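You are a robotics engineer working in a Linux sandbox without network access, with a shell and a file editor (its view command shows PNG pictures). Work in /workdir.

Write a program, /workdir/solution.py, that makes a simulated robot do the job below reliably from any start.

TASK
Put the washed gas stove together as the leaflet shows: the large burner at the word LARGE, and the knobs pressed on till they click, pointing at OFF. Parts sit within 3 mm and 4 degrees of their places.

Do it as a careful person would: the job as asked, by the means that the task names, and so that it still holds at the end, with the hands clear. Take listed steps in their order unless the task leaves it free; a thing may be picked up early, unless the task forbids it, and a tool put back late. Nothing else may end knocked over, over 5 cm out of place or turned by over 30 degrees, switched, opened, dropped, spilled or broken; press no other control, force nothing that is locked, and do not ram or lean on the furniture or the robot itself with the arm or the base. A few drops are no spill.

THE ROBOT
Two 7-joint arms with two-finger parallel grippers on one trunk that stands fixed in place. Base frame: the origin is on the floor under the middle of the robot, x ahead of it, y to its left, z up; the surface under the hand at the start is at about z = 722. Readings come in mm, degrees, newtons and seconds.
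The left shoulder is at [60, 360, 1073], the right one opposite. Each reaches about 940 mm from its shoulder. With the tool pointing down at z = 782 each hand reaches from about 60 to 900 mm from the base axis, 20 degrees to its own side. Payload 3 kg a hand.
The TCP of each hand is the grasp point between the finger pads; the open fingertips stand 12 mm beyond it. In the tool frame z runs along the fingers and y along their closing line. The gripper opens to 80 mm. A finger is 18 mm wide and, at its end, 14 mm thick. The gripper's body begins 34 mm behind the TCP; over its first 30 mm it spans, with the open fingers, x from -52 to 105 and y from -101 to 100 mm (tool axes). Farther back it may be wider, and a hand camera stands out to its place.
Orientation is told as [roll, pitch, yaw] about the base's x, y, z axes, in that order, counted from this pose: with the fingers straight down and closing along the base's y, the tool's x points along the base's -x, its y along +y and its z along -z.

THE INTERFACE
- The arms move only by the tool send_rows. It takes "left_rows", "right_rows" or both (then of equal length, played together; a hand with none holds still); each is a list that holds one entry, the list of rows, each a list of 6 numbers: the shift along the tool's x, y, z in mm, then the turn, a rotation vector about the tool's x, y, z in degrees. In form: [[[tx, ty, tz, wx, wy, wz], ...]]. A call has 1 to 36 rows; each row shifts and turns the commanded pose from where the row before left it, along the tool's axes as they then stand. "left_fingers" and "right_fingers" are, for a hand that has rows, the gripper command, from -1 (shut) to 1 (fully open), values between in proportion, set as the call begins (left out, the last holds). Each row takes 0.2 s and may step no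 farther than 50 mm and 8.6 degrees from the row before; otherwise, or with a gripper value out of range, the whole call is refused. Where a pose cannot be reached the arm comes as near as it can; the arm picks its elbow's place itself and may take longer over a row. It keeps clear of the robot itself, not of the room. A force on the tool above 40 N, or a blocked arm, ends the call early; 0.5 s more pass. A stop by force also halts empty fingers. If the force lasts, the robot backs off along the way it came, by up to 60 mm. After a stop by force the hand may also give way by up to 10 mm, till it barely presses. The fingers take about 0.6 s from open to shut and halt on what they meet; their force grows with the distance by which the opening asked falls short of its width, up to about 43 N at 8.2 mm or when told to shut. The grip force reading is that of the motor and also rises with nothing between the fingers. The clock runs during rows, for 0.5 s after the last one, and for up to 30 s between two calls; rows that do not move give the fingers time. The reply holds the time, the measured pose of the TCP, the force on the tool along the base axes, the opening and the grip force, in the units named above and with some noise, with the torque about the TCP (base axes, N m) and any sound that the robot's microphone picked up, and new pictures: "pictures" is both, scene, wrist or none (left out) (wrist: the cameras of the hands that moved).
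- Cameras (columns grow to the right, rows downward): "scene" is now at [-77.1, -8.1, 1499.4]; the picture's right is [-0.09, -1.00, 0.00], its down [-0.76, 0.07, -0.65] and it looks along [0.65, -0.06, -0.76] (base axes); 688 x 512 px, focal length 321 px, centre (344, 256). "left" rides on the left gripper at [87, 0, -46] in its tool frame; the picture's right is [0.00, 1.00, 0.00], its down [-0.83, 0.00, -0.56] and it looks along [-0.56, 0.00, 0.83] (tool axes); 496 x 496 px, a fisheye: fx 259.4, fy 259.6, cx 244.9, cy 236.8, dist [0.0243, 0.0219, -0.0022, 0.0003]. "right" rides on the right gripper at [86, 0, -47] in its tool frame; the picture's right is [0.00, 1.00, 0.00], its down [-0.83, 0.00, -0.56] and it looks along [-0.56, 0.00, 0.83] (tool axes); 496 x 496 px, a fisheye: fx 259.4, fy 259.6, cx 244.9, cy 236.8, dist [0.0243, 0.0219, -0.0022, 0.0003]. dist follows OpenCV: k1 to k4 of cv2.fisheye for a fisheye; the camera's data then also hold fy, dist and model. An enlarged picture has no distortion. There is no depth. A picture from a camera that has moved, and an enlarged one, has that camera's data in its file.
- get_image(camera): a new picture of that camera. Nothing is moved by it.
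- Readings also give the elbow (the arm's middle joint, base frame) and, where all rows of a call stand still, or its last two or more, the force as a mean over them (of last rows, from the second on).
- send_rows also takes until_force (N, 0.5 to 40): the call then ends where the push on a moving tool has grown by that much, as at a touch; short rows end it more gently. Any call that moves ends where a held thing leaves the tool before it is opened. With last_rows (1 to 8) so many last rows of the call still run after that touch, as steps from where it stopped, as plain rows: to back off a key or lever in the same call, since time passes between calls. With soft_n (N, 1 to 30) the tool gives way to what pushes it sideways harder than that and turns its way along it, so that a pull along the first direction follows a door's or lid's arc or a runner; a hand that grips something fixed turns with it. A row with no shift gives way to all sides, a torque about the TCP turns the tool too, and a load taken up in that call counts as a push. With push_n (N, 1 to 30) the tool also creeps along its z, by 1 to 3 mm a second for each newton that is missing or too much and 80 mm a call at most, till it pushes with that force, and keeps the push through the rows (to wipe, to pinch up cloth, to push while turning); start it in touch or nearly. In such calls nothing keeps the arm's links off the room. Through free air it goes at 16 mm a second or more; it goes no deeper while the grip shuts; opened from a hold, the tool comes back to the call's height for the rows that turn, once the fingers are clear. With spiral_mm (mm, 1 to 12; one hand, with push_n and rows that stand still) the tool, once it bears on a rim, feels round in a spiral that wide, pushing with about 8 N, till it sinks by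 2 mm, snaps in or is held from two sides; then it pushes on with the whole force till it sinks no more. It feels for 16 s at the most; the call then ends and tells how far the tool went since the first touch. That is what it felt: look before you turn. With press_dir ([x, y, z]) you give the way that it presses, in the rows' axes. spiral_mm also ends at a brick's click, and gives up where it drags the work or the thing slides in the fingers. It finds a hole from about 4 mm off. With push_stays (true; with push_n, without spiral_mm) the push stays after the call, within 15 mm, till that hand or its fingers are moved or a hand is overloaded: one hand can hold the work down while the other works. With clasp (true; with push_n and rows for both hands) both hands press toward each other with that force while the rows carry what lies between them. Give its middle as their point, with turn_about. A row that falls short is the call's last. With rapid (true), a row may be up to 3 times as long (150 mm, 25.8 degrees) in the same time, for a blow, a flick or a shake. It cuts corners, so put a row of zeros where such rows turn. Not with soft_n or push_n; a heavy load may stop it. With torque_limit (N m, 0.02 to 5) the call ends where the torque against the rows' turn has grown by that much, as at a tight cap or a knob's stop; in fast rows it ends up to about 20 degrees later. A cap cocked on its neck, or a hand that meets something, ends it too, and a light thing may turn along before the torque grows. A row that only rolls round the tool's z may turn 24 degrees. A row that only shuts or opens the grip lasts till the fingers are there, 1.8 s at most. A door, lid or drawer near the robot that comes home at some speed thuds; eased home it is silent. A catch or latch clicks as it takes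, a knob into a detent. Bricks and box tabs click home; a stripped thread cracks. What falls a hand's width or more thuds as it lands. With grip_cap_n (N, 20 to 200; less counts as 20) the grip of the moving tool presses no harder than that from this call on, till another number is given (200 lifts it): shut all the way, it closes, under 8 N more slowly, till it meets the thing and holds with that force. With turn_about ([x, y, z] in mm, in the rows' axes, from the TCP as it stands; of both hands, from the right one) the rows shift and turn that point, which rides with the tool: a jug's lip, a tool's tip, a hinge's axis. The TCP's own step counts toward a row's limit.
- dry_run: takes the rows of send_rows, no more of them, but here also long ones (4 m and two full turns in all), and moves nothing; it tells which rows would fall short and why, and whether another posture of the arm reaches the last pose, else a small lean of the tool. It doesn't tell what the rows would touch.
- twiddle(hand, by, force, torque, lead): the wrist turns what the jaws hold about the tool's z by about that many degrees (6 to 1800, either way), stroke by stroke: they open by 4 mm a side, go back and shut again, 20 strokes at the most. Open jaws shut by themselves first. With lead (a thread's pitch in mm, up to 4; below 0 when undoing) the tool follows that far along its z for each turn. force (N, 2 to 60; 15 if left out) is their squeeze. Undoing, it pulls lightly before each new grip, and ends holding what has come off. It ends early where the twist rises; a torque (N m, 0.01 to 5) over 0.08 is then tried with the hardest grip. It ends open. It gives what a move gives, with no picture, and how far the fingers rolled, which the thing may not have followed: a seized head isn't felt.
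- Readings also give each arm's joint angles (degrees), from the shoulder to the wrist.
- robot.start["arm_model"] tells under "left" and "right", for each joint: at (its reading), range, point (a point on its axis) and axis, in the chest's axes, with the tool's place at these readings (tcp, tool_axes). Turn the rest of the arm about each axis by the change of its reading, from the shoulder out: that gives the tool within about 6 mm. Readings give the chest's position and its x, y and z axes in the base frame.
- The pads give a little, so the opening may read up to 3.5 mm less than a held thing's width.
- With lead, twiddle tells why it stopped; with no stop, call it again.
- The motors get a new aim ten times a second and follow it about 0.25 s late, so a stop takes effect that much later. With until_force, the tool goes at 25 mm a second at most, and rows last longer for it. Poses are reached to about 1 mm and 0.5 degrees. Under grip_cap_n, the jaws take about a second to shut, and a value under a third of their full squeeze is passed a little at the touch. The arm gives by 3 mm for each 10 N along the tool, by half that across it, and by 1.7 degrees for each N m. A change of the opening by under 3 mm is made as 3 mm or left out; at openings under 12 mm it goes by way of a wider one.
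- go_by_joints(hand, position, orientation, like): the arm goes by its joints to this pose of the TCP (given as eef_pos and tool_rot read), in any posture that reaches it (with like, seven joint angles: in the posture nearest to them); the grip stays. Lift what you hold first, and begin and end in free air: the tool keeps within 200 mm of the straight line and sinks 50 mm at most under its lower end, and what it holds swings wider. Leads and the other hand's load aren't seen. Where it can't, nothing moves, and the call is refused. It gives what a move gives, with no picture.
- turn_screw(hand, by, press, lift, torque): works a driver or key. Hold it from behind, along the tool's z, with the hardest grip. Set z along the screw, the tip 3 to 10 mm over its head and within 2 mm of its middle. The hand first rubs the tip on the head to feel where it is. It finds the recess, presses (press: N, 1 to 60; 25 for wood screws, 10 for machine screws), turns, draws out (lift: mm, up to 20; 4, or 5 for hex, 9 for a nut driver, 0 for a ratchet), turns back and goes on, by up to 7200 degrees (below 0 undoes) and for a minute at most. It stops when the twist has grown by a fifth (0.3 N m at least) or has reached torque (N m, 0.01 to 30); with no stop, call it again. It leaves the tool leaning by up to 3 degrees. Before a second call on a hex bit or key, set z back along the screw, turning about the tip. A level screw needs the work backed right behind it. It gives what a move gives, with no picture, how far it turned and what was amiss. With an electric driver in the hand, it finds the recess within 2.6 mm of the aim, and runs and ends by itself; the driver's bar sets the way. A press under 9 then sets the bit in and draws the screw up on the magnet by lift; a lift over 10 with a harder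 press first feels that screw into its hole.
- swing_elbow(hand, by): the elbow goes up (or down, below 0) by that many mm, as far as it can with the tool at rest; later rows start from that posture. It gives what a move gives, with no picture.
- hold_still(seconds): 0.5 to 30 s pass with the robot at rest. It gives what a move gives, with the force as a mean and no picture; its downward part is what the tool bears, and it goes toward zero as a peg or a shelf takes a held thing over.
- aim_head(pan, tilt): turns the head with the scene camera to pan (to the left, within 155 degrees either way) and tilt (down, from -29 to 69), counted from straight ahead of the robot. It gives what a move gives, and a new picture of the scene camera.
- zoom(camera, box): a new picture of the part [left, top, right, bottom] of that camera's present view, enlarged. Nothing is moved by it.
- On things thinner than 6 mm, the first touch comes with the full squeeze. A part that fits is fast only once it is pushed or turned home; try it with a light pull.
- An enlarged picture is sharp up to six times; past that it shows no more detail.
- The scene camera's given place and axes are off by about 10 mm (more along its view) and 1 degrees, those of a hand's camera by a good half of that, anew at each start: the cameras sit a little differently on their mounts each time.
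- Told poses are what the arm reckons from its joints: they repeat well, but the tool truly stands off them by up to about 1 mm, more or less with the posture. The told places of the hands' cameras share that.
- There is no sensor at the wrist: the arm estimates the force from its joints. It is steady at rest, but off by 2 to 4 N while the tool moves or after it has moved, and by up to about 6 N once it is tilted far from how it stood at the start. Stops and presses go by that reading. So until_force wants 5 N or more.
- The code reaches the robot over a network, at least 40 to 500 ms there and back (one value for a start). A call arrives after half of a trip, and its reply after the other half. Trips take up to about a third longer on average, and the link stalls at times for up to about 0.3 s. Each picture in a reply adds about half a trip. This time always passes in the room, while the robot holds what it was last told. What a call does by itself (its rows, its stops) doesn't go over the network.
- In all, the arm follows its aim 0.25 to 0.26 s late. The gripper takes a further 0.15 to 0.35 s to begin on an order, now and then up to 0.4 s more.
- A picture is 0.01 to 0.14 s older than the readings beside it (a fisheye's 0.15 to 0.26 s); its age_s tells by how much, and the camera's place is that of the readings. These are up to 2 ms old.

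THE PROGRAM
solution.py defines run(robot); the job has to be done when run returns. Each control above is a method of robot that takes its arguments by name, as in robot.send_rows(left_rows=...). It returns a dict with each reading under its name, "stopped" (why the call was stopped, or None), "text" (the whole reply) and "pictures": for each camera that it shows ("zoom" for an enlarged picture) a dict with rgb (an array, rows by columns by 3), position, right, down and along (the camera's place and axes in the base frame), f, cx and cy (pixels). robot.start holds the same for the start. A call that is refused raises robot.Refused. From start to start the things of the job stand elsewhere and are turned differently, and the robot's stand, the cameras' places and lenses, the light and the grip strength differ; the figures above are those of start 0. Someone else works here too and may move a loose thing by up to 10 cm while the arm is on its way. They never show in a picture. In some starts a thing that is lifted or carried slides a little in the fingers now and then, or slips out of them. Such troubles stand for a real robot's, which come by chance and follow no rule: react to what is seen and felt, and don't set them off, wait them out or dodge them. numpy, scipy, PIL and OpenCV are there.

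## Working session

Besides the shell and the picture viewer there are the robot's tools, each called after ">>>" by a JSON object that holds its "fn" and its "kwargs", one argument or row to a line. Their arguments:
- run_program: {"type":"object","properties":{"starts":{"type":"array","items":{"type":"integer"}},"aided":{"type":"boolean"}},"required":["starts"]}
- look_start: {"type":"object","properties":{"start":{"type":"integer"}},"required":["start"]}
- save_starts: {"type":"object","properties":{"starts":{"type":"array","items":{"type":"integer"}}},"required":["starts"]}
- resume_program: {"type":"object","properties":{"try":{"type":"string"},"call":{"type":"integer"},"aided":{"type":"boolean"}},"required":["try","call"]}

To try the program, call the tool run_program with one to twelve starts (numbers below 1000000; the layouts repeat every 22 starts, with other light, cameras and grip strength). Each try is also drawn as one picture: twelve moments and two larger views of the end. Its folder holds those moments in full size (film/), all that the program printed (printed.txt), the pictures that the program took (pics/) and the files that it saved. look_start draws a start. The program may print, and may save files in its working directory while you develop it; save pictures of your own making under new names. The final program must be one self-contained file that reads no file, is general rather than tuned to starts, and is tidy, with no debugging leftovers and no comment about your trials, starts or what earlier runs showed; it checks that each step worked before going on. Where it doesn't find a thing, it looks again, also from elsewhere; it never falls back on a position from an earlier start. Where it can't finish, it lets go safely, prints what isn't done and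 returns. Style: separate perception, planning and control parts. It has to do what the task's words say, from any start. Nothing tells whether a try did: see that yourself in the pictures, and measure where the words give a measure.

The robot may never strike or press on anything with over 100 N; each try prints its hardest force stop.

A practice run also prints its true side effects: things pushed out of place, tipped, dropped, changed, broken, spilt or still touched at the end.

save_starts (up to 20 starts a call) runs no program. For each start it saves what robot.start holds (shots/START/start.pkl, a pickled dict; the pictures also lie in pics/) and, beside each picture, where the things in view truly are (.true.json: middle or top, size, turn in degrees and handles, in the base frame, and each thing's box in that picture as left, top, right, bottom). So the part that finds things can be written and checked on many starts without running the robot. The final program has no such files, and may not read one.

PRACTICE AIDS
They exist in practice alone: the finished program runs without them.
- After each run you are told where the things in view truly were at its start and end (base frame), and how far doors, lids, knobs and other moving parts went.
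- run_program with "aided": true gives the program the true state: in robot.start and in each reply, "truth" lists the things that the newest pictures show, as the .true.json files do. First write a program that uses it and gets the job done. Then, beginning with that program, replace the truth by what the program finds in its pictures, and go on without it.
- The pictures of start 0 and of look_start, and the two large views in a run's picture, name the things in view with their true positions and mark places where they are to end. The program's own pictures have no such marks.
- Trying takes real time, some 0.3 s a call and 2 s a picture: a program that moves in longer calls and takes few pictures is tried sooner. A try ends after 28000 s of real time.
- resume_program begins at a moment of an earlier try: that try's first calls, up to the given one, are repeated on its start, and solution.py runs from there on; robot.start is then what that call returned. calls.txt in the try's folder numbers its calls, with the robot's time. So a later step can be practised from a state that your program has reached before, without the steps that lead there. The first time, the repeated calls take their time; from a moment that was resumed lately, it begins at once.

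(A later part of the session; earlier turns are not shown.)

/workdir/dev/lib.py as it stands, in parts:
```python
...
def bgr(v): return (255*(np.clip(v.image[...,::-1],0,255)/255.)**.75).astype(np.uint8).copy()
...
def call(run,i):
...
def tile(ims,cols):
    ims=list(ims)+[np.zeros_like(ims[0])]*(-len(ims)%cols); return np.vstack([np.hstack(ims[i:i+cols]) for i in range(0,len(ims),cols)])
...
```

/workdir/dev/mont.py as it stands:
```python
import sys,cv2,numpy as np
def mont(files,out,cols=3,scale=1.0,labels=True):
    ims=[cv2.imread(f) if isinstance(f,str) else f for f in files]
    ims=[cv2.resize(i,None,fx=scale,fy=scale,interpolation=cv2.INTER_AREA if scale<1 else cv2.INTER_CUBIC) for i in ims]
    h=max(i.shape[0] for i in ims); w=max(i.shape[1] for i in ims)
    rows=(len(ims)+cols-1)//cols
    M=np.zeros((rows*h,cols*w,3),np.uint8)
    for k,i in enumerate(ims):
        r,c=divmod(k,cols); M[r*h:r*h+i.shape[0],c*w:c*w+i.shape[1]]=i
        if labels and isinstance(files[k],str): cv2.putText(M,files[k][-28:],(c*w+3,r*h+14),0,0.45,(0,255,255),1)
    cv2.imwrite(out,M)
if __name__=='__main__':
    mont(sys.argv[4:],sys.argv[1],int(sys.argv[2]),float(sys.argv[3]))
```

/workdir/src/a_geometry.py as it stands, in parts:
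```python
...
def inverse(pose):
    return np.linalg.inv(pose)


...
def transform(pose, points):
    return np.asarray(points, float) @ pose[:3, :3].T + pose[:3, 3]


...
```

```bash
cd /workdir && cat src/h_job.py dev/trace.py dev/lib.py dev/an.py dev/v.py dev/ed.py
```

```text
# ======================================================================================
# The job
# ======================================================================================

# Close views for calibration: the left hand's yaw, pitch, distance and slant.
SOCKET_ASPECT = 0, 0, 220, 22
PANEL_ASPECTS = (0, 0, 250, 22), (40, -18, 190, 42), (-60, 22, 170, 5), (-130, -10, 200, 35), (-185, 20, 180, 12)
SURVEY_TARGETS = (300, 130), (330, 440), (10, 470)
SEARCH_TARGETS = [(x, y, 0) for y in (480, 0, -480) for x in (-20, 260)]
STOVE_SLACK = (20, 20, 20, 0, 0, 5)
PATIENCE = 18       # the most attempts at one step


class Job:
    def __init__(self, robot):
        self.robot = robot
        self.arms = {hand: Arm(robot, hand) for hand in SIDES}
        self.world = World()
        self.steps = []
        self.attempts = Counter()

    # Getting about

    def way_to(self, arm, pose, start=None):
        start = arm.pose if start is None else start
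        return [pose] if self.world.stove is None else route(self.world, arm.hand, start, pose, self.world.top() + 45)

    def straighten(self, arm):
        """Unwinds an arm that needs it, high above the table."""
        if arm.winding > 55:
            outward = (place_of(arm.pose) - SHOULDERS[arm.hand]) * (1, 1, 0)
            place = SHOULDERS[arm.hand] + unit(outward) * min(length(outward), 620)
            arm.move(at_height(arm.pose, place[2]), shift(*place - place_of(arm.pose)) @ arm.pose)
            arm.unwind()

    def park(self, arm):
        if not arm.is_at(arm.rest, 10):
            self.straighten(arm)
            arm.move(*self.way_to(arm, arm.rest))
            self.straighten(arm)

    def engage(self, hand):
        """The arm in a sound posture, with the other one out of its way."""
        self.park(self.arms[OTHER[hand]])
        self.straighten(self.arms[hand])
        return self.arms[hand]

    def nearest_arm(self, place):
        return self.engage("left" if place[1] > 0 else "right")

    def face(self, arm, target, *aspect):
        for pose in viewpoints(arm.hand, arm.mount, self.world.obstacles(), target, *aspect):
            way = self.way_to(arm, pose)
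            if arm.can_follow(way):
                return arm.move(*way, opening=FULL_OPENING)
        raise Setback(f"the {arm.hand} arm can't reach a place to look from")

    def overlook(self, arm, target):
        self.face(arm, target, yaw_of(self.world.stove), 10, 360, 15)
        return arm.look()

    def survey(self, arm):
        return [self.overlook(arm, transform(self.world.stove, (x, y * SIDES[arm.hand], -STOVE_HEIGHT)))
                for x, y in SURVEY_TARGETS]

    # Getting to know the table

    def find_stove(self):
        pan, tilt = self.robot.start["head pan, tilt"]
        for aside, lower in ((0, 0), (-15, 5), (15, 5), (0, -10)):
            reply = self.robot.aim_head(pan=pan + aside, tilt=tilt + lower)
            self.world.stove = spot_stove(View(reply["pictures"]["scene"]))
            if self.world.stove is not None:
                return
        raise Setback("the stove wasn't found")

    def apply_adjustment(self, sightings):
        self.world.stove, errors = adjust(sightings, self.world.stove)
        for hand, error in errors.items():
            self.arms[hand].mount_error = error

    def calibrate(self, arm, sightings):
        """Finds how the arm's camera sits on its mount, and with it the stove's exact pose.

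        Gives a view of the words on the stove.
        """
        world, side = self.world, SIDES[arm.hand]
        middle = transform(world.stove, (-40, 0, 0))
        self.face(arm, middle, yaw_of(world.stove), 5, 330, 20)
        if not sightings:
            guesses = [world.stove @ turn(Z * yaw) for yaw in span(6, 1.5)]
            seen = locate([arm.look()], STOVE, guesses, 70, STOVE_SLACK, depth=30)
            if seen.agreement < 0.25:
                raise Setback("the stove isn't where the head saw it")
            world.stove = seen.pose
        words = arm.look_at(np.vstack([plane_grid(world.stove @ word, 20, 40, 20)[::4].reshape(-1, 3)
                                       for word in BURNER_WORDS]))
        own = sightings.setdefault(arm.hand, {})
        shots = [(burner, (25, 25), SOCKET_ASPECT) for burner in BURNERS[::2]]
        shots += [(shift(-100), (25, 80), aspect) for aspect in PANEL_ASPECTS]
        for local, halves, (yaw, *aspect) in shots:
            target = world.stove @ local
            if not self.attempt(self.face, arm, place_of(target), side * yaw, *aspect):
                continue
            view = arm.look_at(transform(target, lattice(np.eye(3), (*halves, 8), (*halves, 8)) + 8 * Z))
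            seen = locate([view], STOVE_FITTINGS.moved(inverse(local)), [target], 20, (20, 20, 20, 0, 0, 2), depth=20)
            if seen.agreement > 0.45:
                own[view] = replace(seen, points=transform(local, seen.points))
                if len(own) > 2:
                    self.apply_adjustment(sightings)
        if len(own) < 5:
            raise Setback(f"the {arm.hand} camera couldn't be calibrated")
        return arm.corrected(words)

    def calibrate_from_afar(self, arm, sightings):
        """Surveys the arm's side of the table, and adds what those views show of the stove to the calibration."""
        views = self.survey(arm)
        for _ in range(2):
            for view in map(arm.corrected, views):
                seen = refine([view], STOVE_FITTINGS, self.world.stove, (5, 5, 2, 0.3, 0.3, 1))
                if seen.agreement > 0.55:
                    sightings[arm.hand][view] = seen
            self.apply_adjustment(sightings)
        return views

    def prepare(self):
        world, sightings, surveys, large = self.world, {}, {}, None
        for arm in self.arms.values():
            self.park(arm)
        self.find_stove()
        for hand in SIDES:
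            arm = self.engage(hand)
            words = self.calibrate(arm, sightings)
            large = find_large_burner(words, world.stove) if large is None else large
            surveys[arm] = self.calibrate_from_afar(arm, sightings)
        if large is None:
            raise Setback("the word LARGE wasn't found")
        surveys = [[arm.corrected(view) for view in views] for arm, views in surveys.items()]
        self.steps = leaflet_steps(large)
        world.seats = sum(self.steps, [])
        world.parts = [Part(seat.kind) for seat in world.seats]
        world.leaflet = next(filter(None, (find_leaflet(pair, world.stove) for pair in itertools.product(*surveys))), None)
        take_stock(sum(surveys, []), world)
        corners = [transform(part.pose, part.kind.skin) for part in world.others()]
        corners = np.vstack([*corners, transform(world.stove, STOVE_CORNERS)])
        world.extent = cv2.convexHull(corners[:, :2].astype(np.float32))

    # Finding what has moved or fallen

    def circle_round(self, place):
        """Views of a place from several sides."""
        arm, views = self.nearest_arm(place), []
        for aside in (-70, 0, 70):
            if self.attempt(self.face, arm, place, bearing(arm.hand, place) + aside, 8, 260, 24):
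                views.append(arm.look())
        if len(views) < 2:
            raise Setback("a place can't be seen from two sides")
        return views

    def examine(self, part, place):
        """Looks closely round a place for a lost part, and then round the part if that lies off to a side."""
        world = self.world
        for _ in range(3):
            place = np.r_[place[:2], world.floor_under(place)]
            seen = search(self.circle_round(place), world, part, place)
            if seen.merit < 0.7:
                return
            if apart(seen.pose, shift(*place)) < (150 if seen.merit > SURE_FIND else 50):
                if seen.merit > 0.85:
                    part.pose, part.lost = seen.pose, False
                    part.pose = part.pose if world.askew(part) else world.grounded(part.pose)
                return
            place = place_of(seen.pose)

    def seek(self, part):
        """Looks for a lost part, first where it last was and then all over the table."""
        if part.pose is not None:
            self.examine(part, place_of(part.pose))
        for hand in SIDES:
            if part.lost:
                take_stock(self.survey(self.engage(hand)), self.world)
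        for place in transform(self.world.stove, SEARCH_TARGETS):
            if part.lost:
                self.attempt(self.examine, part, place)

    def verify(self, seat, view):
        """Checks that the seat's part sits in it, from more sides if the view leaves a doubt."""
        part = seat.part
        if not looks_seated(view, self.world, seat):
            seat.part, part.lost = None, True
            self.examine(part, place_of(part.pose))
            if not part.lost and sits_in(part.pose, self.world, seat):
                seat.part = part
            else:
                print(f"The {part.kind.name} doesn't sit in its place at the {seat.name}.")

    def inspect(self):
        """Checks the parts on top once more, and what lies under those that are amiss."""
        world = self.world
        for seat in reversed(world.seats):
            above = [other for other in world.seats if other.below is seat and other.kind is not SUPPORT]
            if seat.part and not any(other.part for other in above):
                arm = self.nearest_arm(place_of(world.stove))
                self.face(arm, place_of(seat.part.pose), yaw_of(world.stove), 0, 230, 22)
                self.verify(seat, arm.look())

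    # Putting the parts in place

    def choose(self, seats):
        """The first plan that its arm can follow, or None."""
        for plan in next_moves(self.world, seats):
            arm, grip, goal = self.engage(plan.hand), plan.part.pose @ plan.hold, plan.goal @ plan.hold
            onward = [goal] if plan.manner in ("hook", "pinch") else self.way_to(arm, goal, grip)
            if arm.can_follow(self.way_to(arm, grip) + onward):
                return plan
        return None

    def approach(self, plan):
        """Brings the hand over the part; tells whether the part still lies as planned."""
        arm, part, planned = self.arms[plan.hand], plan.part, plan.part.pose
        arm.move(*self.way_to(arm, raised(planned @ plan.hold, HOVER)), opening=plan.opening)
        if self.world.askew(part):
            return True
        if part not in take_stock([arm.look()], self.world):
            part.lost = True
            part.misses.append(planned @ plan.hold)
            return False
        turned = wrapped(yaw_of(part.pose) - yaw_of(planned), part.kind.symmetry) if part.kind.symmetry else 0
        part.pose = level_pose(place_of(part.pose), yaw_of(planned) + turned)
        if apart(part.pose, planned) > 5 or abs(turned) > 6:
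            return False
        if tilt_of(arm.pose @ TOOL_DOWN) > 20 and arm.winding > 15:
            arm.raise_elbow()
        arm.move(raised(part.pose @ plan.hold, HOVER))
        return True

    def advance(self, number):
        """Makes one attempt at a step of the leaflet."""
        seats = open_seats(self.steps[number])
        parts = [part for part in self.world.loose_parts() if any(seat.kind is part.kind for seat in seats)]
        self.attempts[number] += 1
        for part in parts:
            if part.lost:
                self.seek(part)
        plan = self.choose(seats)
        if plan is None:
            self.attempts[number] += PATIENCE // 3
            for part in parts:
                part.lost = True
            raise Setback(f"no {seats[0].kind.name} is in sight and within reach")
        arm = self.arms[plan.hand]
        if self.approach(plan):
            Fitter(arm, self.world, plan).run()
            if plan.seat:
                plan.seat.part = plan.part
                self.verify(plan.seat, arm.look())

    def steps_to_do(self):
        """The numbers of the steps that are neither done nor given up."""
        return [number for number, step in enumerate(self.steps)
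                if open_seats(step) and self.attempts[number] < PATIENCE]

    def attempt(self, action, *arguments):
        try:
            action(*arguments)
            return True
        except (Setback, self.robot.Refused) as setback:
            print(f"Setback: {setback}.")
            return False

    def report(self):
        undone = [f"the {seat.kind.name} at the {seat.name}" for seat in self.world.seats if seat.part is None]
        if not self.steps:
            print("Not done: the stove couldn't be made out, so no part was put on it.")
        elif undone:
            print(f"Not done: {', '.join(undone)}.")
        else:
            print("The stove is put together.")

    def run(self):
        if any(self.attempt(self.prepare) for _ in range(3)):
            while numbers := self.steps_to_do():
                if not self.attempt(self.advance, numbers[0]) or not self.steps_to_do():
                    self.attempt(self.inspect)
        for arm in self.arms.values():
            self.attempt(self.park, arm)
        self.report()


def run(robot):
    Job(robot).run()


import pickle, sys
np.set_printoptions(suppress=True,precision=1,linewidth=200,legacy='1.25')
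_log=open('trace.txt','w'); _S={'t':0,'n':0,'pics':[],'truth':None}
def T(*a): print(f"{_S['t']:6.1f}",*a,file=_log,flush=True)
def _d(p): return f"{place_of(p)}{turn_vector(p)}"
class _R:
    def __init__(s,r): s.r=r; s.start=r.start; s.Refused=r.Refused
    def __getattr__(s,n):
        def f(**k):
            o=getattr(s.r,n)(**k); _S['t']=o.get('t',_S['t']); _S['truth']=o.get('truth',_S['truth'])
            if n=='swing_elbow': T('swing',_S['job'].arms[k['hand']].winding,o[k['hand']+'_joint angles'][2])
            if n=='go_by_joints': T('UNWIND',k['hand'],_S['job'].arms[k['hand']].winding,o[k['hand']+'_joint angles'][2],o['stopped'])
            if n in('send_rows','hold_still') or (n=='dry_run' and 'fall short' in o['text']):
                for l in o['text'].split('\n'):
                    if l and not l.startswith(('t:','stops so far','left_','right_','chest','head','left joints','right joints')): T('   >>',l[:260])
                if o.get('stopped') or 'push_n' in k or _S.get('push'):
                    h='left' if 'left_rows' in k else 'right'; T('   at',o[h+'_eef_pos'],o[h+'_tool_rot'],'F',o[h+'_wrist_force'],'o',o[h+'_opening'],np.round(o[h+'_joint angles']))
                _S['push']='push_n' in k
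            return o
        return f
def _enc(o):
    if isinstance(o,dict): return {k:_enc(v) for k,v in o.items()}
    if isinstance(o,(list,tuple)): return [_enc(v) for v in o]
    if isinstance(o,Kind): return {'__k':o.name}
    if isinstance(o,World): return dict(__w=1,stove=o.stove,leaflet=_enc(o.leaflet),extent=o.extent,parts=[(p.kind.name,p.pose,p.lost) for p in o.parts],seats=[o.parts.index(s.part) if s.part else None for s in o.seats])
    if isinstance(o,View): return {'__c':'View',**_enc({k:v for k,v in o.__dict__.items() if k not in('image','edge_fields','heed','tint')})}
    if isinstance(o,Box): return {'__c':'Box',**o.__dict__}
    if isinstance(o,Part): return {'__p':_S['job'].world.parts.index(o)}
    if isinstance(o,Seat): return {'__s':_S['job'].world.seats.index(o)}
    return o
_vi=View.__init__
def _vinit(s,p,*a,**k): _vi(s,p,*a,**k); s.png=cv2.imencode('.png',np.asarray(p['rgb'],np.uint8))[1]
View.__init__=_vinit
def _wrap(name,show):
    f=globals()[name]
    def g(*a):
        _S['pics'].append((name,_S['t'],_enc(a),_S['truth'])); i=len(_S['pics'])-1
        pre=[p.pose for p in _S['job'].world.parts]; r=f(*a); T(f'#{i}',name,show(r,pre,*a)); return r
    globals()[name]=g
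_m=lambda r:f'{r.agreement:.2f}+{r.clarity:.2f}'
_wrap('fit_held',lambda r,pre,v,k,tool,hold:f'{_m(r)} {_d(inverse(tool)@r.pose@hold)}')
_wrap('fit_guide',lambda r,pre,v,w,s,p:f'{_m(r)} {place_of(r.pose)-place_of(w.stove@s.local)}')
_wrap('fit_resting',lambda r,pre,v,w,p,*a:f'{p.kind.name} {_m(r)} {_d(inverse(p.pose)@r.pose)}')
_wrap('take_stock',lambda r,pre,v,w,*a:f"{len(r)} seen; lost {[p.kind.name for p in w.parts if p.lost]} moved {[(p.kind.name,round(apart(p.pose,q))) for p,q in zip(w.parts,pre) if q is not None and apart(p.pose,q)>5]}")
_wrap('search',lambda r,pre,v,w,p,c:f'{p.kind.name} {_m(r)} at {place_of(r.pose)} from {c} tilt {tilt_of(r.pose):.0f}')
_ch=Job.choose
def _choose(s,*a):
    p=_ch(s,*a); p and T('PLAN',p.hand,p.part.kind.name,place_of(p.part.pose),f'pitch {tilt_of(p.hold@TOOL_DOWN):.0f} cost {p.cost:.0f}',p.seat.name if p.seat else (p.manner,place_of(p.goal))); return p
Job.choose=_choose
_ji=Job.__init__
def _jinit(s,r): _S['job']=s; _ji(s,r)
Job.__init__=_jinit
_si=Setback.__init__
def _sinit(s,*a): _si(s,*a); T('SETBACK',*a)
Setback.__init__=_sinit
_run=run
def run(robot):
    try: _run(_R(robot))
    finally:
        w=_S['job'].world; T('stove',place_of(w.stove),round(yaw_of(w.stove),2))
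        pickle.dump(_S['pics'],open('calls.pkl','wb'))
import glob,pickle,sys,time
exec(''.join(open(f).read() for f in sorted(glob.glob('/workdir/src/*.py'))))
from mont import mont
np.set_printoptions(suppress=True,precision=2,linewidth=170,legacy='1.25')
def dec(o):
    if isinstance(o,dict):
        if '__c' in o:
            x=object.__new__(globals()[o['__c']]); x.__dict__.update({k:(v.astype(np.float32) if k=='image' else dec(v)) for k,v in o.items() if k!='__c'})
            if o['__c']=='View': x.light=np.percentile(x.image[::4,::4],75); x.edge_fields={}; x.heed=1.0
            return x
        return {k:dec(v) for k,v in o.items()}
    if isinstance(o,list): return [dec(v) for v in o]
    return o
def load(f): return dec(pickle.load(open(f,'rb')))
def bgr(v): return (255*(np.clip(v.image[...,::-1],0,255)/255.)**.75).astype(np.uint8).copy()
def overlay(v,shape,pose,cover=(),im=None,col=(0,255,0)):
    im=bgr(v) if im is None else im
    p,t=visible_edges(v,shape,pose,cover)
    for u in v.project(transform(pose,p)): cv2.circle(im,(int(round(u[0]*16)),int(round(u[1]*16))),8,col,-1,cv2.LINE_AA,4)
    return im
KN={k.name:k for k in KINDS}
def mkworld(o):
    W=World(o['stove'],dec(o['leaflet']),[Part(KN[n],p,l) for n,p,l in o['parts']],extent=o['extent']); W.steps=leaflet_steps(0); W.seats=sum(W.steps,[])
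    for s,i in zip(W.seats,o['seats']): s.part=None if i is None else W.parts[i]
    return W
CACHE={}
def call(run,i):
    if run not in CACHE: CACHE.clear(); CACHE[run]=pickle.load(open(glob.glob(f'/workdir/runs/{run}/calls.pkl')[0],'rb'))
    name,t,a,truth=CACHE[run][i]; W=next((mkworld(x) for x in a if isinstance(x,dict) and '__w' in x),None)
    def d(x):
        if isinstance(x,list): return [d(y) for y in x]
        if not isinstance(x,dict): return x
        if '__w' in x: return W
        if '__k' in x: return KN[x['__k']]
        if '__p' in x: return W.parts[x['__p']]
        if '__s' in x: return W.seats[x['__s']]
        x=dict(x); x['image']=cv2.GaussianBlur(cv2.imdecode(x['png'],1).astype(np.float32),(0,0),0.8); return dec(x)
    return d(a)
CASES={}
def case(k):
    if not CASES: CASES.update(pickle.load(open('/workdir/dev/cases.pkl','rb')))
    CACHE['x']=CASES; return call('x',k)
def crop(v,im,c,r,n=200):
    u=v.project(c); h=r*pixels_per_mm(v,c); M=np.array([[n/2/h,0,n/2-u[0]*n/2/h],[0,n/2/h,n/2-u[1]*n/2/h]]); return cv2.warpAffine(im,M,(n,n),flags=cv2.INTER_CUBIC),M
def tile(ims,cols):
    ims=list(ims)+[np.zeros_like(ims[0])]*(-len(ims)%cols); return np.vstack([np.hstack(ims[i:i+cols]) for i in range(0,len(ims),cols)])
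def truth(k,W,p):
    T=[x for x in CASES[k][3] or [] if x['name'].endswith(p.kind.name) and all(length(np.array(x['centre'])-transform(o.pose,Z*o.kind.height/2))>10 for o in W.others(p) if o.kind is p.kind)]
    return T[0] if T else None
import sys,glob,re
for f in sorted(glob.glob(f'/workdir/runs/{sys.argv[1]}*/trace.txt')):
    L=open(f).read().split('\n'); print('==',f.split('/')[3],L[-2][:7]); plan=None; n=0; last=''; lostp='[]'
    for l in L:
        nums=[float(x) for x in re.findall(r'-?\d+\.\d*',l[7:])]; show=False
        if 'PLAN' in l: plan=l; continue
        if 'SETBACK' in l or 'UNWIND' in l or 'search' in l or ('>>' in l and 'snap' not in l and not ('knob' in (plan or '') and 'as much' in l)): show=True
        if 'take_stock' in l:
            lost=re.search(r'lost (\[.*?\])',l)[1]; show=lost!=lostp or 'moved []' not in l; lostp=lost
        if 'fit_' in l and (nums[0]+nums[1]<1.1 or max(map(abs,nums[2:]))>2.2): show=True
        if show and l[7:]!=last and n<int((sys.argv+[40])[2]):
            if plan and plan[0]!='.': print(re.sub(r'\s+',' ',plan)[:110]); plan='.'+plan
            print('  ',re.sub(r'\s+',' ',l).replace('the force on the tool changed by as much as was asked; the commanded pose now lies on the row\'s line, as far along as the tool got','force').replace('; the commanded pose is now the measured one','').replace('burner ','').replace('flame ','')[:190]); n+=1; last=l[7:]
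from lib import *
ims=[]
for a in sys.argv[1:]:
    run,i=a.split(':'); r,s=run.split('_'); run=f'{r}_start{s}'; A=call(run,int(i)); n=CACHE[run][int(i)][0]; v=A[0]
    if n=='take_stock':
        S=take_stock(*A); im=bgr(v[0])
        for p in S: overlay(v[0],p.kind.shape,p.pose,im=im)
    else:
        s=globals()[n](*A); print(a,n,s.agreement,s.clarity)
        im=overlay(v,*( (A[1].shape,s.pose) if n=='fit_held' else (A[2].kind.shape,s.pose) if n=='fit_resting' else (A[2].guide,s.pose@inverse(A[2].local)@A[2].guide_local)))
    ims.append(im)
cv2.imwrite('v.png',np.hstack(ims))
import glob
def sub(old,new,count=1):
    hits=[f for f in sorted(glob.glob('/workdir/src/*.py')) if old in open(f).read()]
    assert len(hits)==1,(hits,old[:70]); s=open(hits[0]).read(); assert s.count(old)==count,(s.count(old),old[:70])
    open(hits[0],'w').write(s.replace(old,new))
def block(start,end,new):
    hits=[f for f in sorted(glob.glob('/workdir/src/*.py')) if start in open(f).read()]
    assert len(hits)==1,(hits,start); s=open(hits[0]).read(); assert s.count(start)==1,start
    a=s.index(start); b=s.index(end,a+1) if end else len(s)
    open(hits[0],'w').write(s[:a]+new+s[b:])
```

```bash
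cd /workdir && ls runs | tail -15 && ls runs/023_start12 runs/023_start12/film && cd dev && python an.py 023_start12 25; cat /workdir/runs/023_start12/printed.txt | head -30
```

```text
020_start5
021_start10
021_start3
021_start5
021_start6
021_start7
021_start8
021_start9
022_start6
023_start12
023_start14
023_start15
023_start5
023_start6
023_start9
runs/023_start12:
calls.pkl
calls.txt
film
film.png
pics
printed.txt
solution.py
trace.txt

runs/023_start12/film:
00_0s.png
01_46s.png
02_105s.png
03_191s.png
04_303s.png
05_518s.png
06_735s.png
07_969s.png
08_1199s.png
09_1485s.png
10_1838s.png
11_2181s.png
== 023_start12 2181.2 
    145.5 UNWIND right 86.6 10.9 None
 192.3 PLAN right drip pan [330. 298.5 728.5] pitch 0 cost 13 left burner
    212.8 #7 fit_resting drip pan 0.27+0.03 [ 3.4 -2.4 -0.1][0.3 0. 0. ]
    212.8 SETBACK the drip pan is no longer where it was seen
    241.7 #9 search drip pan 0.37+0.29 at [519.5 686. 784.8] from [329.5 298.5 728.5] tilt 48
    272.4 #10 take_stock 9 seen; lost ['drip pan', 'small ring'] moved []
    293.5 #11 take_stock 12 seen; lost ['drip pan'] moved []
    317.8 #12 search drip pan 0.23+0.12 at [363.8 183.2 843.1] from [412.1 405.1 728.5] tilt 63
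    345.7 #13 search drip pan 0.52+0.44 at [907.3 487.1 769.2] from [689.5 443.4 728.5] tilt 36
    384.9 #14 search drip pan 0.34+0.06 at [562.5 481.4 794.1] from [907.3 487.1 728.5] tilt 69
    415.1 #15 search drip pan 0.48+0.03 at [325. 288.7 798.9] from [477.8 -70.4 800.5] tilt 122
    449.7 #16 search drip pan 0.29+0.02 at [680.7 -18.9 860.4] from [755.2 -32. 728.5] tilt 114
    472.8 #17 search drip pan 0.55+0.19 at [ 837.2 -749.4 806.2] from [ 543.5 -545.8 728.5] tilt 90
    506.1 #18 search drip pan 0.65+0.20 at [1053.6 -604.8 773.3] from [ 837.2 -749.4 728.5] tilt 151
    534.4 #19 search drip pan 0.26+-0.04 at [ 845.4 -469.4 761.1] from [1053.6 -604.8 728.5] tilt 160
    568.0 #20 search drip pan 0.37+0.13 at [ 901.5 -750.9 801.9] from [ 820.8 -507.5 728.5] tilt 90
 591.5 PLAN left drip pan [836.1 363.8 728.5] pitch 0 cost 15 right burner
    645.9 #26 search drip pan 0.41+0.03 at [655.3 186.3 864.7] from [329.5 298.5 728.5] tilt 131
    675.3 #27 take_stock 8 seen; lost ['drip pan', 'small ring'] moved []
    698.8 #28 take_stock 12 seen; lost ['drip pan'] moved []
    723.1 #29 search drip pan 0.23+0.12 at [463.3 212.2 874.5] from [412.1 405.1 728.5] tilt 101
    751.7 #30 search drip pan 0.30+0.17 at [736.5 637.8 792.1] from [689.5 443.4 728.5] tilt 63
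    791.2 #31 search drip pan 0.59+0.14 at [303.3 304.8 802.9] from [477.8 -70.4 800.5] tilt 107
    814.2 UNWIND right 65.4 8.1 None
    835.9 #32 search drip pan 0.27+0.25 at [324. 160.3 860.9] from [303.3 304.8 728.5] tilt 80
    860.6 UNWIND left 56.6 0.6 None
    879.1 #33 search drip pan 0.27+0.08 at [676.4 12.9 860.5] from [755.2 -32. 728.5] tilt 114
Setback: the drip pan is no longer where it was seen.
Setback: no drip pan is in sight and within reach.
Setback: no drip pan is in sight and within reach.
Setback: no drip pan is in sight and within reach.
Setback: the right arm was stopped (stopped in row 5 (right hand): the held thing left the tool; the commanded pose is now the measured one).
Not done: the drip pan at the left burner, the large burner base at the left burner, the large flame ring at the left burner, the large burner cap at the left burner, the pan support at the left burner.
```

```bash
cd /workdir && awk '$1>1000' runs/023_start15/trace.txt | cut -c1-220 | head -120
```

```text
1006.1    >> stopped in row 21 (left hand): the held thing left the tool; the commanded pose is now the measured one
1006.1    at [599.6, 372.6, 798.2] [-0.2, 58.1, -0.1] F [-0.3, 1.3, 3.1] o 25.5 [-10.  62.  13.  67.  -9. 110.   5.]
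1021.8 #84 search large burner cap 0.99+0.91 at [660.8 391.3 718.1] from [600.1 372.6 719.2] tilt 0
1021.8 PLAN left large burner cap [660.8 391.3 719.2] pitch 0 cost 13 left burner
1032.2 #85 take_stock 3 seen; lost [] moved []
1039.0 #86 fit_resting large burner cap 0.72+0.59 [ 0.2 -0.2 -0.3][ 0.1 -0.1 -0. ]
1045.7 #87 fit_held 0.79+0.55 [-0.7  0.1 -0.6][-0.1 -0.3 -0. ]
1045.7 #88 fit_guide 0.67+0.58 [ 0.8 -0.3 -0.1]
1055.0 #89 fit_resting large burner cap 0.77+0.59 [-0.1  0.4 -0.2][-0.3  0.3 -0. ]
1055.0 PLAN left small burner cap [716.4 509.  719.2] pitch 10 cost 56 right burner
1061.0 #90 take_stock 1 seen; lost [] moved []
1067.4 #91 fit_resting small burner cap 0.95+0.84 [-0.2  0.1 -0.5][ 0.2  0.  -0. ]
1081.7 #92 fit_held 0.85+0.61 [-0.2 -0.3  0.8][-0.2  0.2 -0. ]
1081.7 #93 fit_guide 0.64+0.64 [-0.6 -0.3 -0. ]
1090.8 #94 fit_resting small burner cap 0.77+0.74 [-1.6  0.3  0.6][ 0.6 -3.4 -0. ]
1109.1 UNWIND left 118.9 0.7 None
1121.0 #95 search small burner cap 0.92+0.77 at [ 556.6 -296.6  829.4] from [ 555.7 -296.6  791.2] tilt 0
1121.0 PLAN right pan support [ 428.5 -498.9  719.2] pitch 0 cost 1 right burner
1128.6 #96 take_stock 5 seen; lost [] moved [('pan support', 5)]
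1135.8 #97 fit_resting pan support 0.81+0.77 [-0.3  0.5 -0. ][-0.1 -0.6  0.1]
1141.7 #98 fit_held 0.81+0.63 [0. 0. 0.][ 0.  -0.1 -0.2]
1141.7 #99 fit_guide 0.77+0.69 [ 0.5 -0.1  0.1]
1150.8 #100 fit_resting pan support 0.83+0.54 [ 0.7 -1.   0.3][ 0.  -0.6 -0.5]
1155.6 PLAN left pan support [800.6 265.9 719.4] pitch 0 cost 3 middle burner
1163.1 #101 take_stock 1 seen; lost [] moved []
1169.8 #102 fit_resting pan support 0.80+0.75 [ 0.3 -0.3 -0.3][0.2 0.1 0. ]
1176.3 #103 fit_held 0.81+0.71 [0.7 0.2 0. ][ 0. -0. -0.]
1176.3 #104 fit_guide 0.78+0.68 [-0.2 -1.2 -0. ]
1185.7 #105 fit_resting pan support 0.86+0.71 [ 0.1  0.2 -0.1][ 0.5 -0.   0. ]
1193.9 PLAN right pan support [ 820.5 -663.6  719.2] pitch 0 cost 9 left burner
1201.3 #106 take_stock 2 seen; lost [] moved [('pan support', 6)]
1201.3 PLAN right pan support [ 814.7 -661.4  719.2] pitch 0 cost 9 left burner
1206.5 #107 take_stock 2 seen; lost [] moved []
1213.6 #108 fit_resting pan support 0.79+0.70 [-0.4 -0.1 -0.2][-0.5 -0.1  0. ]
1224.0 #109 fit_held 0.81+0.65 [0.6 0.1 0. ][ 0. -0.  0.]
1224.0 #110 fit_guide 0.77+0.64 [-0.3  0.1  0. ]
1233.1 #111 fit_resting pan support 0.85+0.63 [-0.1 -0.6 -0.2][-1.  -0.1  0.2]
1233.1 PLAN right knob [ 416.7 -694.   719.2] pitch 0 cost 7 left spindle
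1241.3 #112 take_stock 3 seen; lost [] moved []
1248.2 #113 fit_resting knob 0.93+0.81 [ 0.2 -0.3 -0.4][ 0.3 -0.2  0.5]
1257.9 #114 fit_held 0.96+0.72 [-0.4  0.1  0. ][0.  0.  0.5]
1257.9 #115 fit_guide 0.84+0.66 [0.6 0.4 0. ]
1263.7    >> stopped in row 9 (right hand): the force on the tool changed by as much as was asked; the commanded pose now lies on the row's line, as far along as the tool got
1263.7    at [487.1, -34.2, 833.8] [0.3, -0.1, 175.8] F [-0.8, -2.0, 1.6] o 11.2 [   2.   26.   33.  128.  -27.   32. -120.]
1267.5    >> the right tool went since the first touch: [-0.6, -0.5, -10.9]
1267.5    >> stopped in row 10 (right hand): it sank and bears again, or is held from two sides; the commanded pose is now the measured one
1267.5    at [486.5, -34.4, 822.6] [-0.2, 0.1, 175.9] F [-0.1, -1.5, 0.5] o 11.2 [   3.   27.   32.  129.  -28.   31. -119.]
1270.3    at [486.7, -34.3, 822.4] [-0.1, 0.2, 175.9] F [-4.2, -5.0, 15.1] o 11.2 [   3.   27.   32.  129.  -28.   31. -119.]
1271.6    at [486.7, -34.4, 822.6] [-0.2, 0.2, 175.9] F [-0.4, -2.1, 3.1] o 11.2 [   3.   27.   32.  129.  -28.   31. -119.]
1275.8    >> heard: snap
1275.8    at [486.7, -34.8, 821.6] [-0.1, 0.2, 175.9] F [-5.1, -6.3, 20.1] o 11.2 [   3.   28.   32.  129.  -29.   31. -119.]
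1277.1    at [486.7, -34.8, 821.6] [-0.2, 0.2, 175.9] F [-0.9, -2.7, 5.8] o 11.2 [   3.   28.   32.  129.  -29.   30. -119.]
1283.2 #116 fit_resting knob 0.86+0.66 [0.6 0.1 0.4][ 0.2 -0.3  0.4]
1283.2 PLAN right knob [ 510.2 -728.4  719.2] pitch 0 cost 7 middle spindle
1291.6 #117 take_stock 2 seen; lost [] moved []
1298.2 #118 fit_resting knob 0.92+0.77 [-0.1 -0.1 -0.4][ 0.2 -0.3  0.2]
1305.7 #119 fit_held 0.95+0.72 [ 0.   0.4 -0. ][-0.   0.   0.2]
1305.7 #120 fit_guide 0.85+0.76 [ 1.1  0.3 -0. ]
1311.3    >> stopped in row 9 (right hand): the force on the tool changed by as much as was asked; the commanded pose now lies on the row's line, as far along as the tool got
1311.3    at [481.3, -99.0, 833.6] [-0.2, 0.0, 175.6] F [0.1, -1.1, 0.9] o 11.2 [  -4.   20.   33.  137.  -24.   28. -127.]
1317.0    >> the right tool went since the first touch: [-0.8, -0.7, 0.3]
1317.0    >> stopped in row 10 (right hand): it sank and bears again, or is held from two sides; the commanded pose is now the measured one
1317.0    at [480.6, -100.0, 823.0] [-0.7, 0.6, 175.8] F [0.9, 0.2, -0.6] o 11.2 [  -4.   22.   32.  138.  -26.   25. -125.]
1319.8    >> heard: snap
1319.8    at [480.8, -99.5, 821.7] [-0.6, 0.4, 175.8] F [-1.9, -1.2, 12.5] o 11.2 [  -4.   22.   32.  137.  -26.   25. -125.]
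1321.2    at [480.8, -99.5, 821.7] [-0.6, 0.4, 175.8] F [-0.7, 0.9, 5.9] o 11.2 [  -4.   22.   32.  137.  -26.   25. -125.]
1328.0 #121 fit_resting knob 0.92+0.69 [0.4 0.1 0.3][-0.1 -0.8 -0.3]
1328.0 PLAN right knob [ 643.3 -729.3  719.2] pitch 0 cost 8 right spindle
1334.8 #122 take_stock 1 seen; lost [] moved []
1341.2 #123 fit_resting knob 0.96+0.73 [-0.3  0.4 -0.5][0.1 0.1 0.1]
1348.5 #124 fit_held 0.99+0.73 [ 0.1 -0.  -0. ][ 0.  -0.  -0.1]
1348.5 #125 fit_guide 0.87+0.65 [0.4 0.1 0. ]
1355.7    >> stopped in row 14 (right hand): the force on the tool changed by as much as was asked; the commanded pose now lies on the row's line, as far along as the tool got
1355.7    at [474.9, -164.4, 824.0] [0.0, 0.0, -4.4] F [-0.1, -1.0, 0.5] o 11.2 [  7.  15.  17. 145. -12.  22.  38.]
1358.5    at [474.9, -164.1, 823.7] [0.0, -0.1, -4.4] F [-5.0, -3.6, 15.7] o 11.2 [  7.  15.  17. 145. -12.  21.  38.]
1359.8    at [474.9, -164.1, 823.9] [0.0, 0.0, -4.4] F [-0.5, -2.1, 2.6] o 11.2 [  7.  15.  17. 145. -12.  21.  38.]
1364.0    >> heard: snap
1364.0    at [474.6, -164.4, 822.5] [0.0, -0.3, -4.4] F [-10.5, -5.9, 24.6] o 11.2 [  7.  15.  16. 145. -12.  21.  38.]
1365.3    at [474.6, -164.4, 822.5] [0.0, -0.3, -4.4] F [-2.2, -2.0, 3.8] o 11.2 [  7.  15.  16. 145. -12.  21.  38.]
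1370.0 #126 fit_resting knob 0.80+0.50 [-0.2  0.3 -0.2][ 0.6 -0.3  1.7]
1373.0 #127 fit_resting knob 0.88+0.54 [-0.4  0.2  0.2][ 0.5 -0.9  1.1]
1375.5 #128 fit_resting knob 0.83+0.52 [-1.1 -0.   0.1][ 0.5 -1.3  1.2]
1377.8 #129 fit_resting knob 0.80+0.46 [-0.7  0.3 -0. ][ 0.5 -1.   0.9]
1381.2 #130 fit_resting pan support 0.72+0.59 [ 0.5 -0.4  0.2][-0.2 -0.4 -0.4]
1384.2 #131 fit_resting pan support 0.71+0.54 [-1.4  0.3  0.1][ 0.1  0.5 -0.2]
1387.2 #132 fit_resting pan support 0.72+0.60 [ 0.2 -0.5  0.2][-0.4  0.2  0. ]
1391.0 #133 fit_resting small burner cap 0.77+0.75 [-0.3 -0.2  0.2][0.4 0.6 0. ]
1395.6 #134 fit_resting small burner cap 0.71+0.66 [-0.4  2.8 -0.2][-0.5  1.   0. ]
1398.6 #135 fit_resting large burner cap 0.59+0.53 [-2.1 -1.  -0.1][ 0.6 -1.  -0. ]
1406.7 stove [ 591.8 -108.6  791.2] -4.69
```

View /workdir/runs/023_start12/film.png

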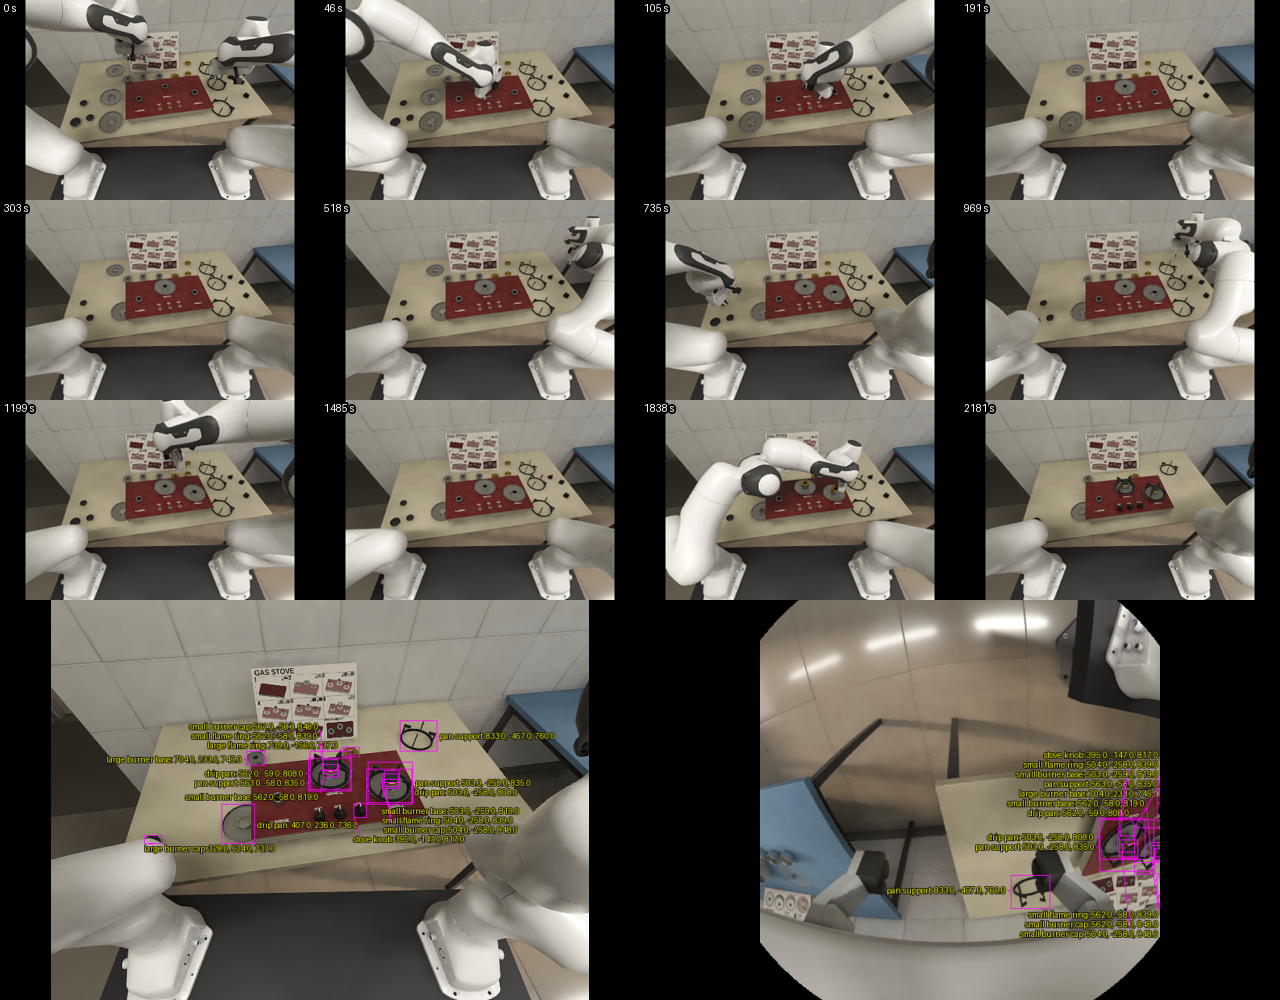

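```bash
cd /workdir && grep -n -i "cap" runs/023_start15/trace.txt | head -3; awk '$1>520 && $1<1010' runs/023_start15/trace.txt | sed 's/the force on the tool changed by as much as was asked.*/FORCE/; s/; the commanded.*//' | cut -c1-170
```

```text
86: 720.9 PLAN left small burner cap [749.2 401.4 719.2] pitch 0 cost 12 middle burner
88: 734.9 #64 fit_resting small burner cap 0.72+0.60 [ 0.3 -0.2 -0.4][ 0.1 -0.1  0. ]
91: 752.2 #67 fit_resting small burner cap 0.80+0.70 [-0.5  2.1 -0.4][ 0.4  0.3 -0. ]
 562.8 #42 search small burner base 0.77+0.75 at [888.7 182.3 718.4] from [891.3 188.2 719.2] tilt 0
 562.8 PLAN left small burner base [888.7 182.3 719.2] pitch 18 cost 77 middle burner
 578.9 #43 take_stock 2 seen; lost [] moved []
 585.9 #44 fit_resting small burner base 0.73+0.66 [-0.2  0.1 -0.1][-0.1  0.  -0. ]
 594.3 #45 fit_held 0.85+0.67 [-2.7  0.1  0.6][0.1 2.6 0. ]
 594.3 #46 fit_guide 0.61+0.73 [-0.3 -0.7 -0. ]
 604.1 #47 fit_resting small burner base 0.80+0.72 [ 0.3  0.1 -0.4][0.3 0.2 0. ]
 615.8 PLAN right small flame ring [ 805.  -314.8  719.2] pitch 0 cost 11 middle burner
 624.8 #48 take_stock 2 seen; lost [] moved []
 631.0 #49 fit_resting small flame ring 0.87+0.57 [-0.1 -0.5 -0.1][ 0.1 -0.5 -0. ]
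 640.0 #50 fit_held 0.92+0.51 [-0.3  0.1  1.1][ 0.1  0.3 -0. ]
 640.0 #51 fit_guide 0.76+0.56 [ 0.9 -0.  -0.3]
 648.5 #52 fit_resting small flame ring 0.72+0.65 [-0.2  0.8  0.1][-0.1  0.4 -0. ]
 648.5 PLAN right small flame ring [ 858.7 -219.5  719.2] pitch 10 cost 42 right burner
 656.9 #53 take_stock 1 seen; lost [] moved []
 663.3 #54 fit_resting small flame ring 0.85+0.57 [-0.1 -0.4  0.1][ 0.5 -0.6 -0. ]
 669.9 #55 fit_held 0.88+0.59 [-0.6  0.1  0. ][0.  0.1 0.4]
 669.9 #56 fit_guide 0.67+0.60 [ 0.6 -0.2 -0.3]
 678.5 #57 fit_resting small flame ring 0.67+0.65 [-0.3  0.3 -0.1][-0.2  0.3  0. ]
 678.5 PLAN right large flame ring [ 894.  -473.6  719.2] pitch 18 cost 75 left burner
 685.1 #58 take_stock 1 seen; lost [] moved []
 691.5 #59 fit_resting large flame ring 0.82+0.63 [-0.3 -0.2  0.2][ 0.3 -0.8  0. ]
 701.6 #60 fit_held 0.86+0.68 [-1.3 -0.   1.6][-0.1  0.5 -0. ]
 701.6 #61 fit_guide 0.68+0.59 [ 1.2  0.2 -0.1]
 710.5 #62 fit_resting large flame ring 0.58+0.61 [0.4 0.4 0.1][0.7 0.1 0. ]
 720.9 PLAN left small burner cap [749.2 401.4 719.2] pitch 0 cost 12 middle burner
 728.1 #63 take_stock 3 seen; lost [] moved []
 734.9 #64 fit_resting small burner cap 0.72+0.60 [ 0.3 -0.2 -0.4][ 0.1 -0.1  0. ]
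 743.2 #65 fit_held 0.79+0.56 [-0.5 -0.   1.1][ 0.4 -0.2  0. ]
 743.2 #66 fit_guide 0.76+0.64 [ 0.8 -1.2 -0.2]
 752.2 #67 fit_resting small burner cap 0.80+0.70 [-0.5  2.1 -0.4][ 0.4  0.3 -0. ]
 752.2 PLAN left large burner cap [599.6 506.  719.2] pitch 0 cost 13 left burner
 759.8 #68 take_stock 3 seen; lost [] moved []
 766.2 #69 fit_resting large burner cap 0.83+0.73 [ 0.3 -0.2 -0.4][ 0. -0. -0.]
 772.0    >> heard: thud
 772.0    >> stopped in row 12 (left hand): the held thing left the tool
 772.0    at [600.0, 288.7, 884.2] [0.0, 0.3, -46.8] F [0.5, -0.2, 1.4] o 0.0 [-25.  19.  32. 128. -17.  38. -28.]
 772.0 SETBACK the left arm was stopped (stopped in row 12 (left hand): the held thing left the tool
 786.7 #70 fit_resting small burner cap 0.48+0.59 [-2.4 -0.1 -0. ][ 0.1 -1.2 -0. ]
 789.7 #71 fit_resting small flame ring 0.72+0.69 [0.3 0.4 0.3][ 0.1 -0.7  0. ]
 795.1 #72 fit_resting large flame ring 0.70+0.67 [ 0.8  0.4 -0.1][-0.3  0.  -0. ]
 816.7 #73 search large burner cap 1.00+0.80 at [593.9 391.3 735.4] from [599.9 288.8 719.2] tilt 179
 816.7 PLAN left large burner cap [593.9 391.3 735.4] pitch 137 cost 1210 ('tip', array([601.1, 372.2, 750.8]))
 832.9 #74 fit_resting large burner cap 0.85+0.79 [-0.1  0.5 -0.4][0.8 0.7 0. ]
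 865.8 #75 search large burner cap 0.98+0.78 at [566.4 370.6 734.9] from [601.7 372.5 719.2] tilt 179
 865.8 PLAN left large burner cap [566.4 370.6 734.9] pitch 139 cost 1219 ('tip', array([601.1, 372.2, 751.1]))
 878.8 #76 fit_resting large burner cap 0.82+0.72 [-0.4  0.4 -0.6][ 0.5  0.6 -0. ]
 914.2 #77 search large burner cap 1.00+0.80 at [567.4 375.  735.1] from [601.6 372.3 719.2] tilt 178
 914.2 PLAN left large burner cap [567.4 375.  735.1] pitch 137 cost 1210 ('tip', array([601.1, 372.2, 750.7]))
 930.7 #78 fit_resting large burner cap 0.88+0.79 [-0.3 -0.2 -0.5][ 0.4  1.2 -0. ]
 935.2    >> heard: thud
 935.2    >> stopped in row 7 (left hand): the held thing left the tool
 935.2    at [564.3, 372.4, 901.0] [-0.9, 41.0, -140.3] F [-0.1, -0.2, 1.0] o 1.3 [-22.   7.  22. 142. -95.  28. -53.]
 935.2 SETBACK the left arm was stopped (stopped in row 7 (left hand): the held thing left the tool
 949.3 #79 fit_resting small burner cap 0.66+0.62 [-0.4  2.9 -0.1][-0.7  0.8  0. ]
 952.3 #80 fit_resting small flame ring 0.73+0.64 [0.5 0.7 0.2][-0.1 -0.7 -0. ]
 956.1 #81 fit_resting large flame ring 0.69+0.66 [0.6 0.2 0.2][-0.3 -0.2  0. ]
 979.6 #82 search large burner cap 0.98+0.79 at [557.4 376.3 735.7] from [568.1 375.5 719.2] tilt 178
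 979.6 PLAN left large burner cap [557.4 376.3 735.7] pitch 150 cost 1155 ('tip', array([601.1, 372.2, 749.6]))
 993.9 #83 fit_resting large burner cap 0.69+0.53 [-1.3  0.3 -0. ][-0.1  1.9  0. ]
1006.1    >> stopped in row 21 (left hand): the held thing left the tool
1006.1    at [599.6, 372.6, 798.2] [-0.2, 58.1, -0.1] F [-0.3, 1.3, 3.1] o 25.5 [-10.  62.  13.  67.  -9. 110.   5.]
```

```bash
cd /workdir/dev && cat > t.py <<'E'
from lib import *
ims=[]
for i in (9,12):
    V,W,p,c=call('023_start12',i)
    for v in V: ims.append(bgr(v))
cv2.imwrite('v.png',tile(ims,3))
print(transform(inverse(W.stove),(407,236,728.5)))
E
python t.py
```

```text
[-48.21 313.16 -72.04]
```

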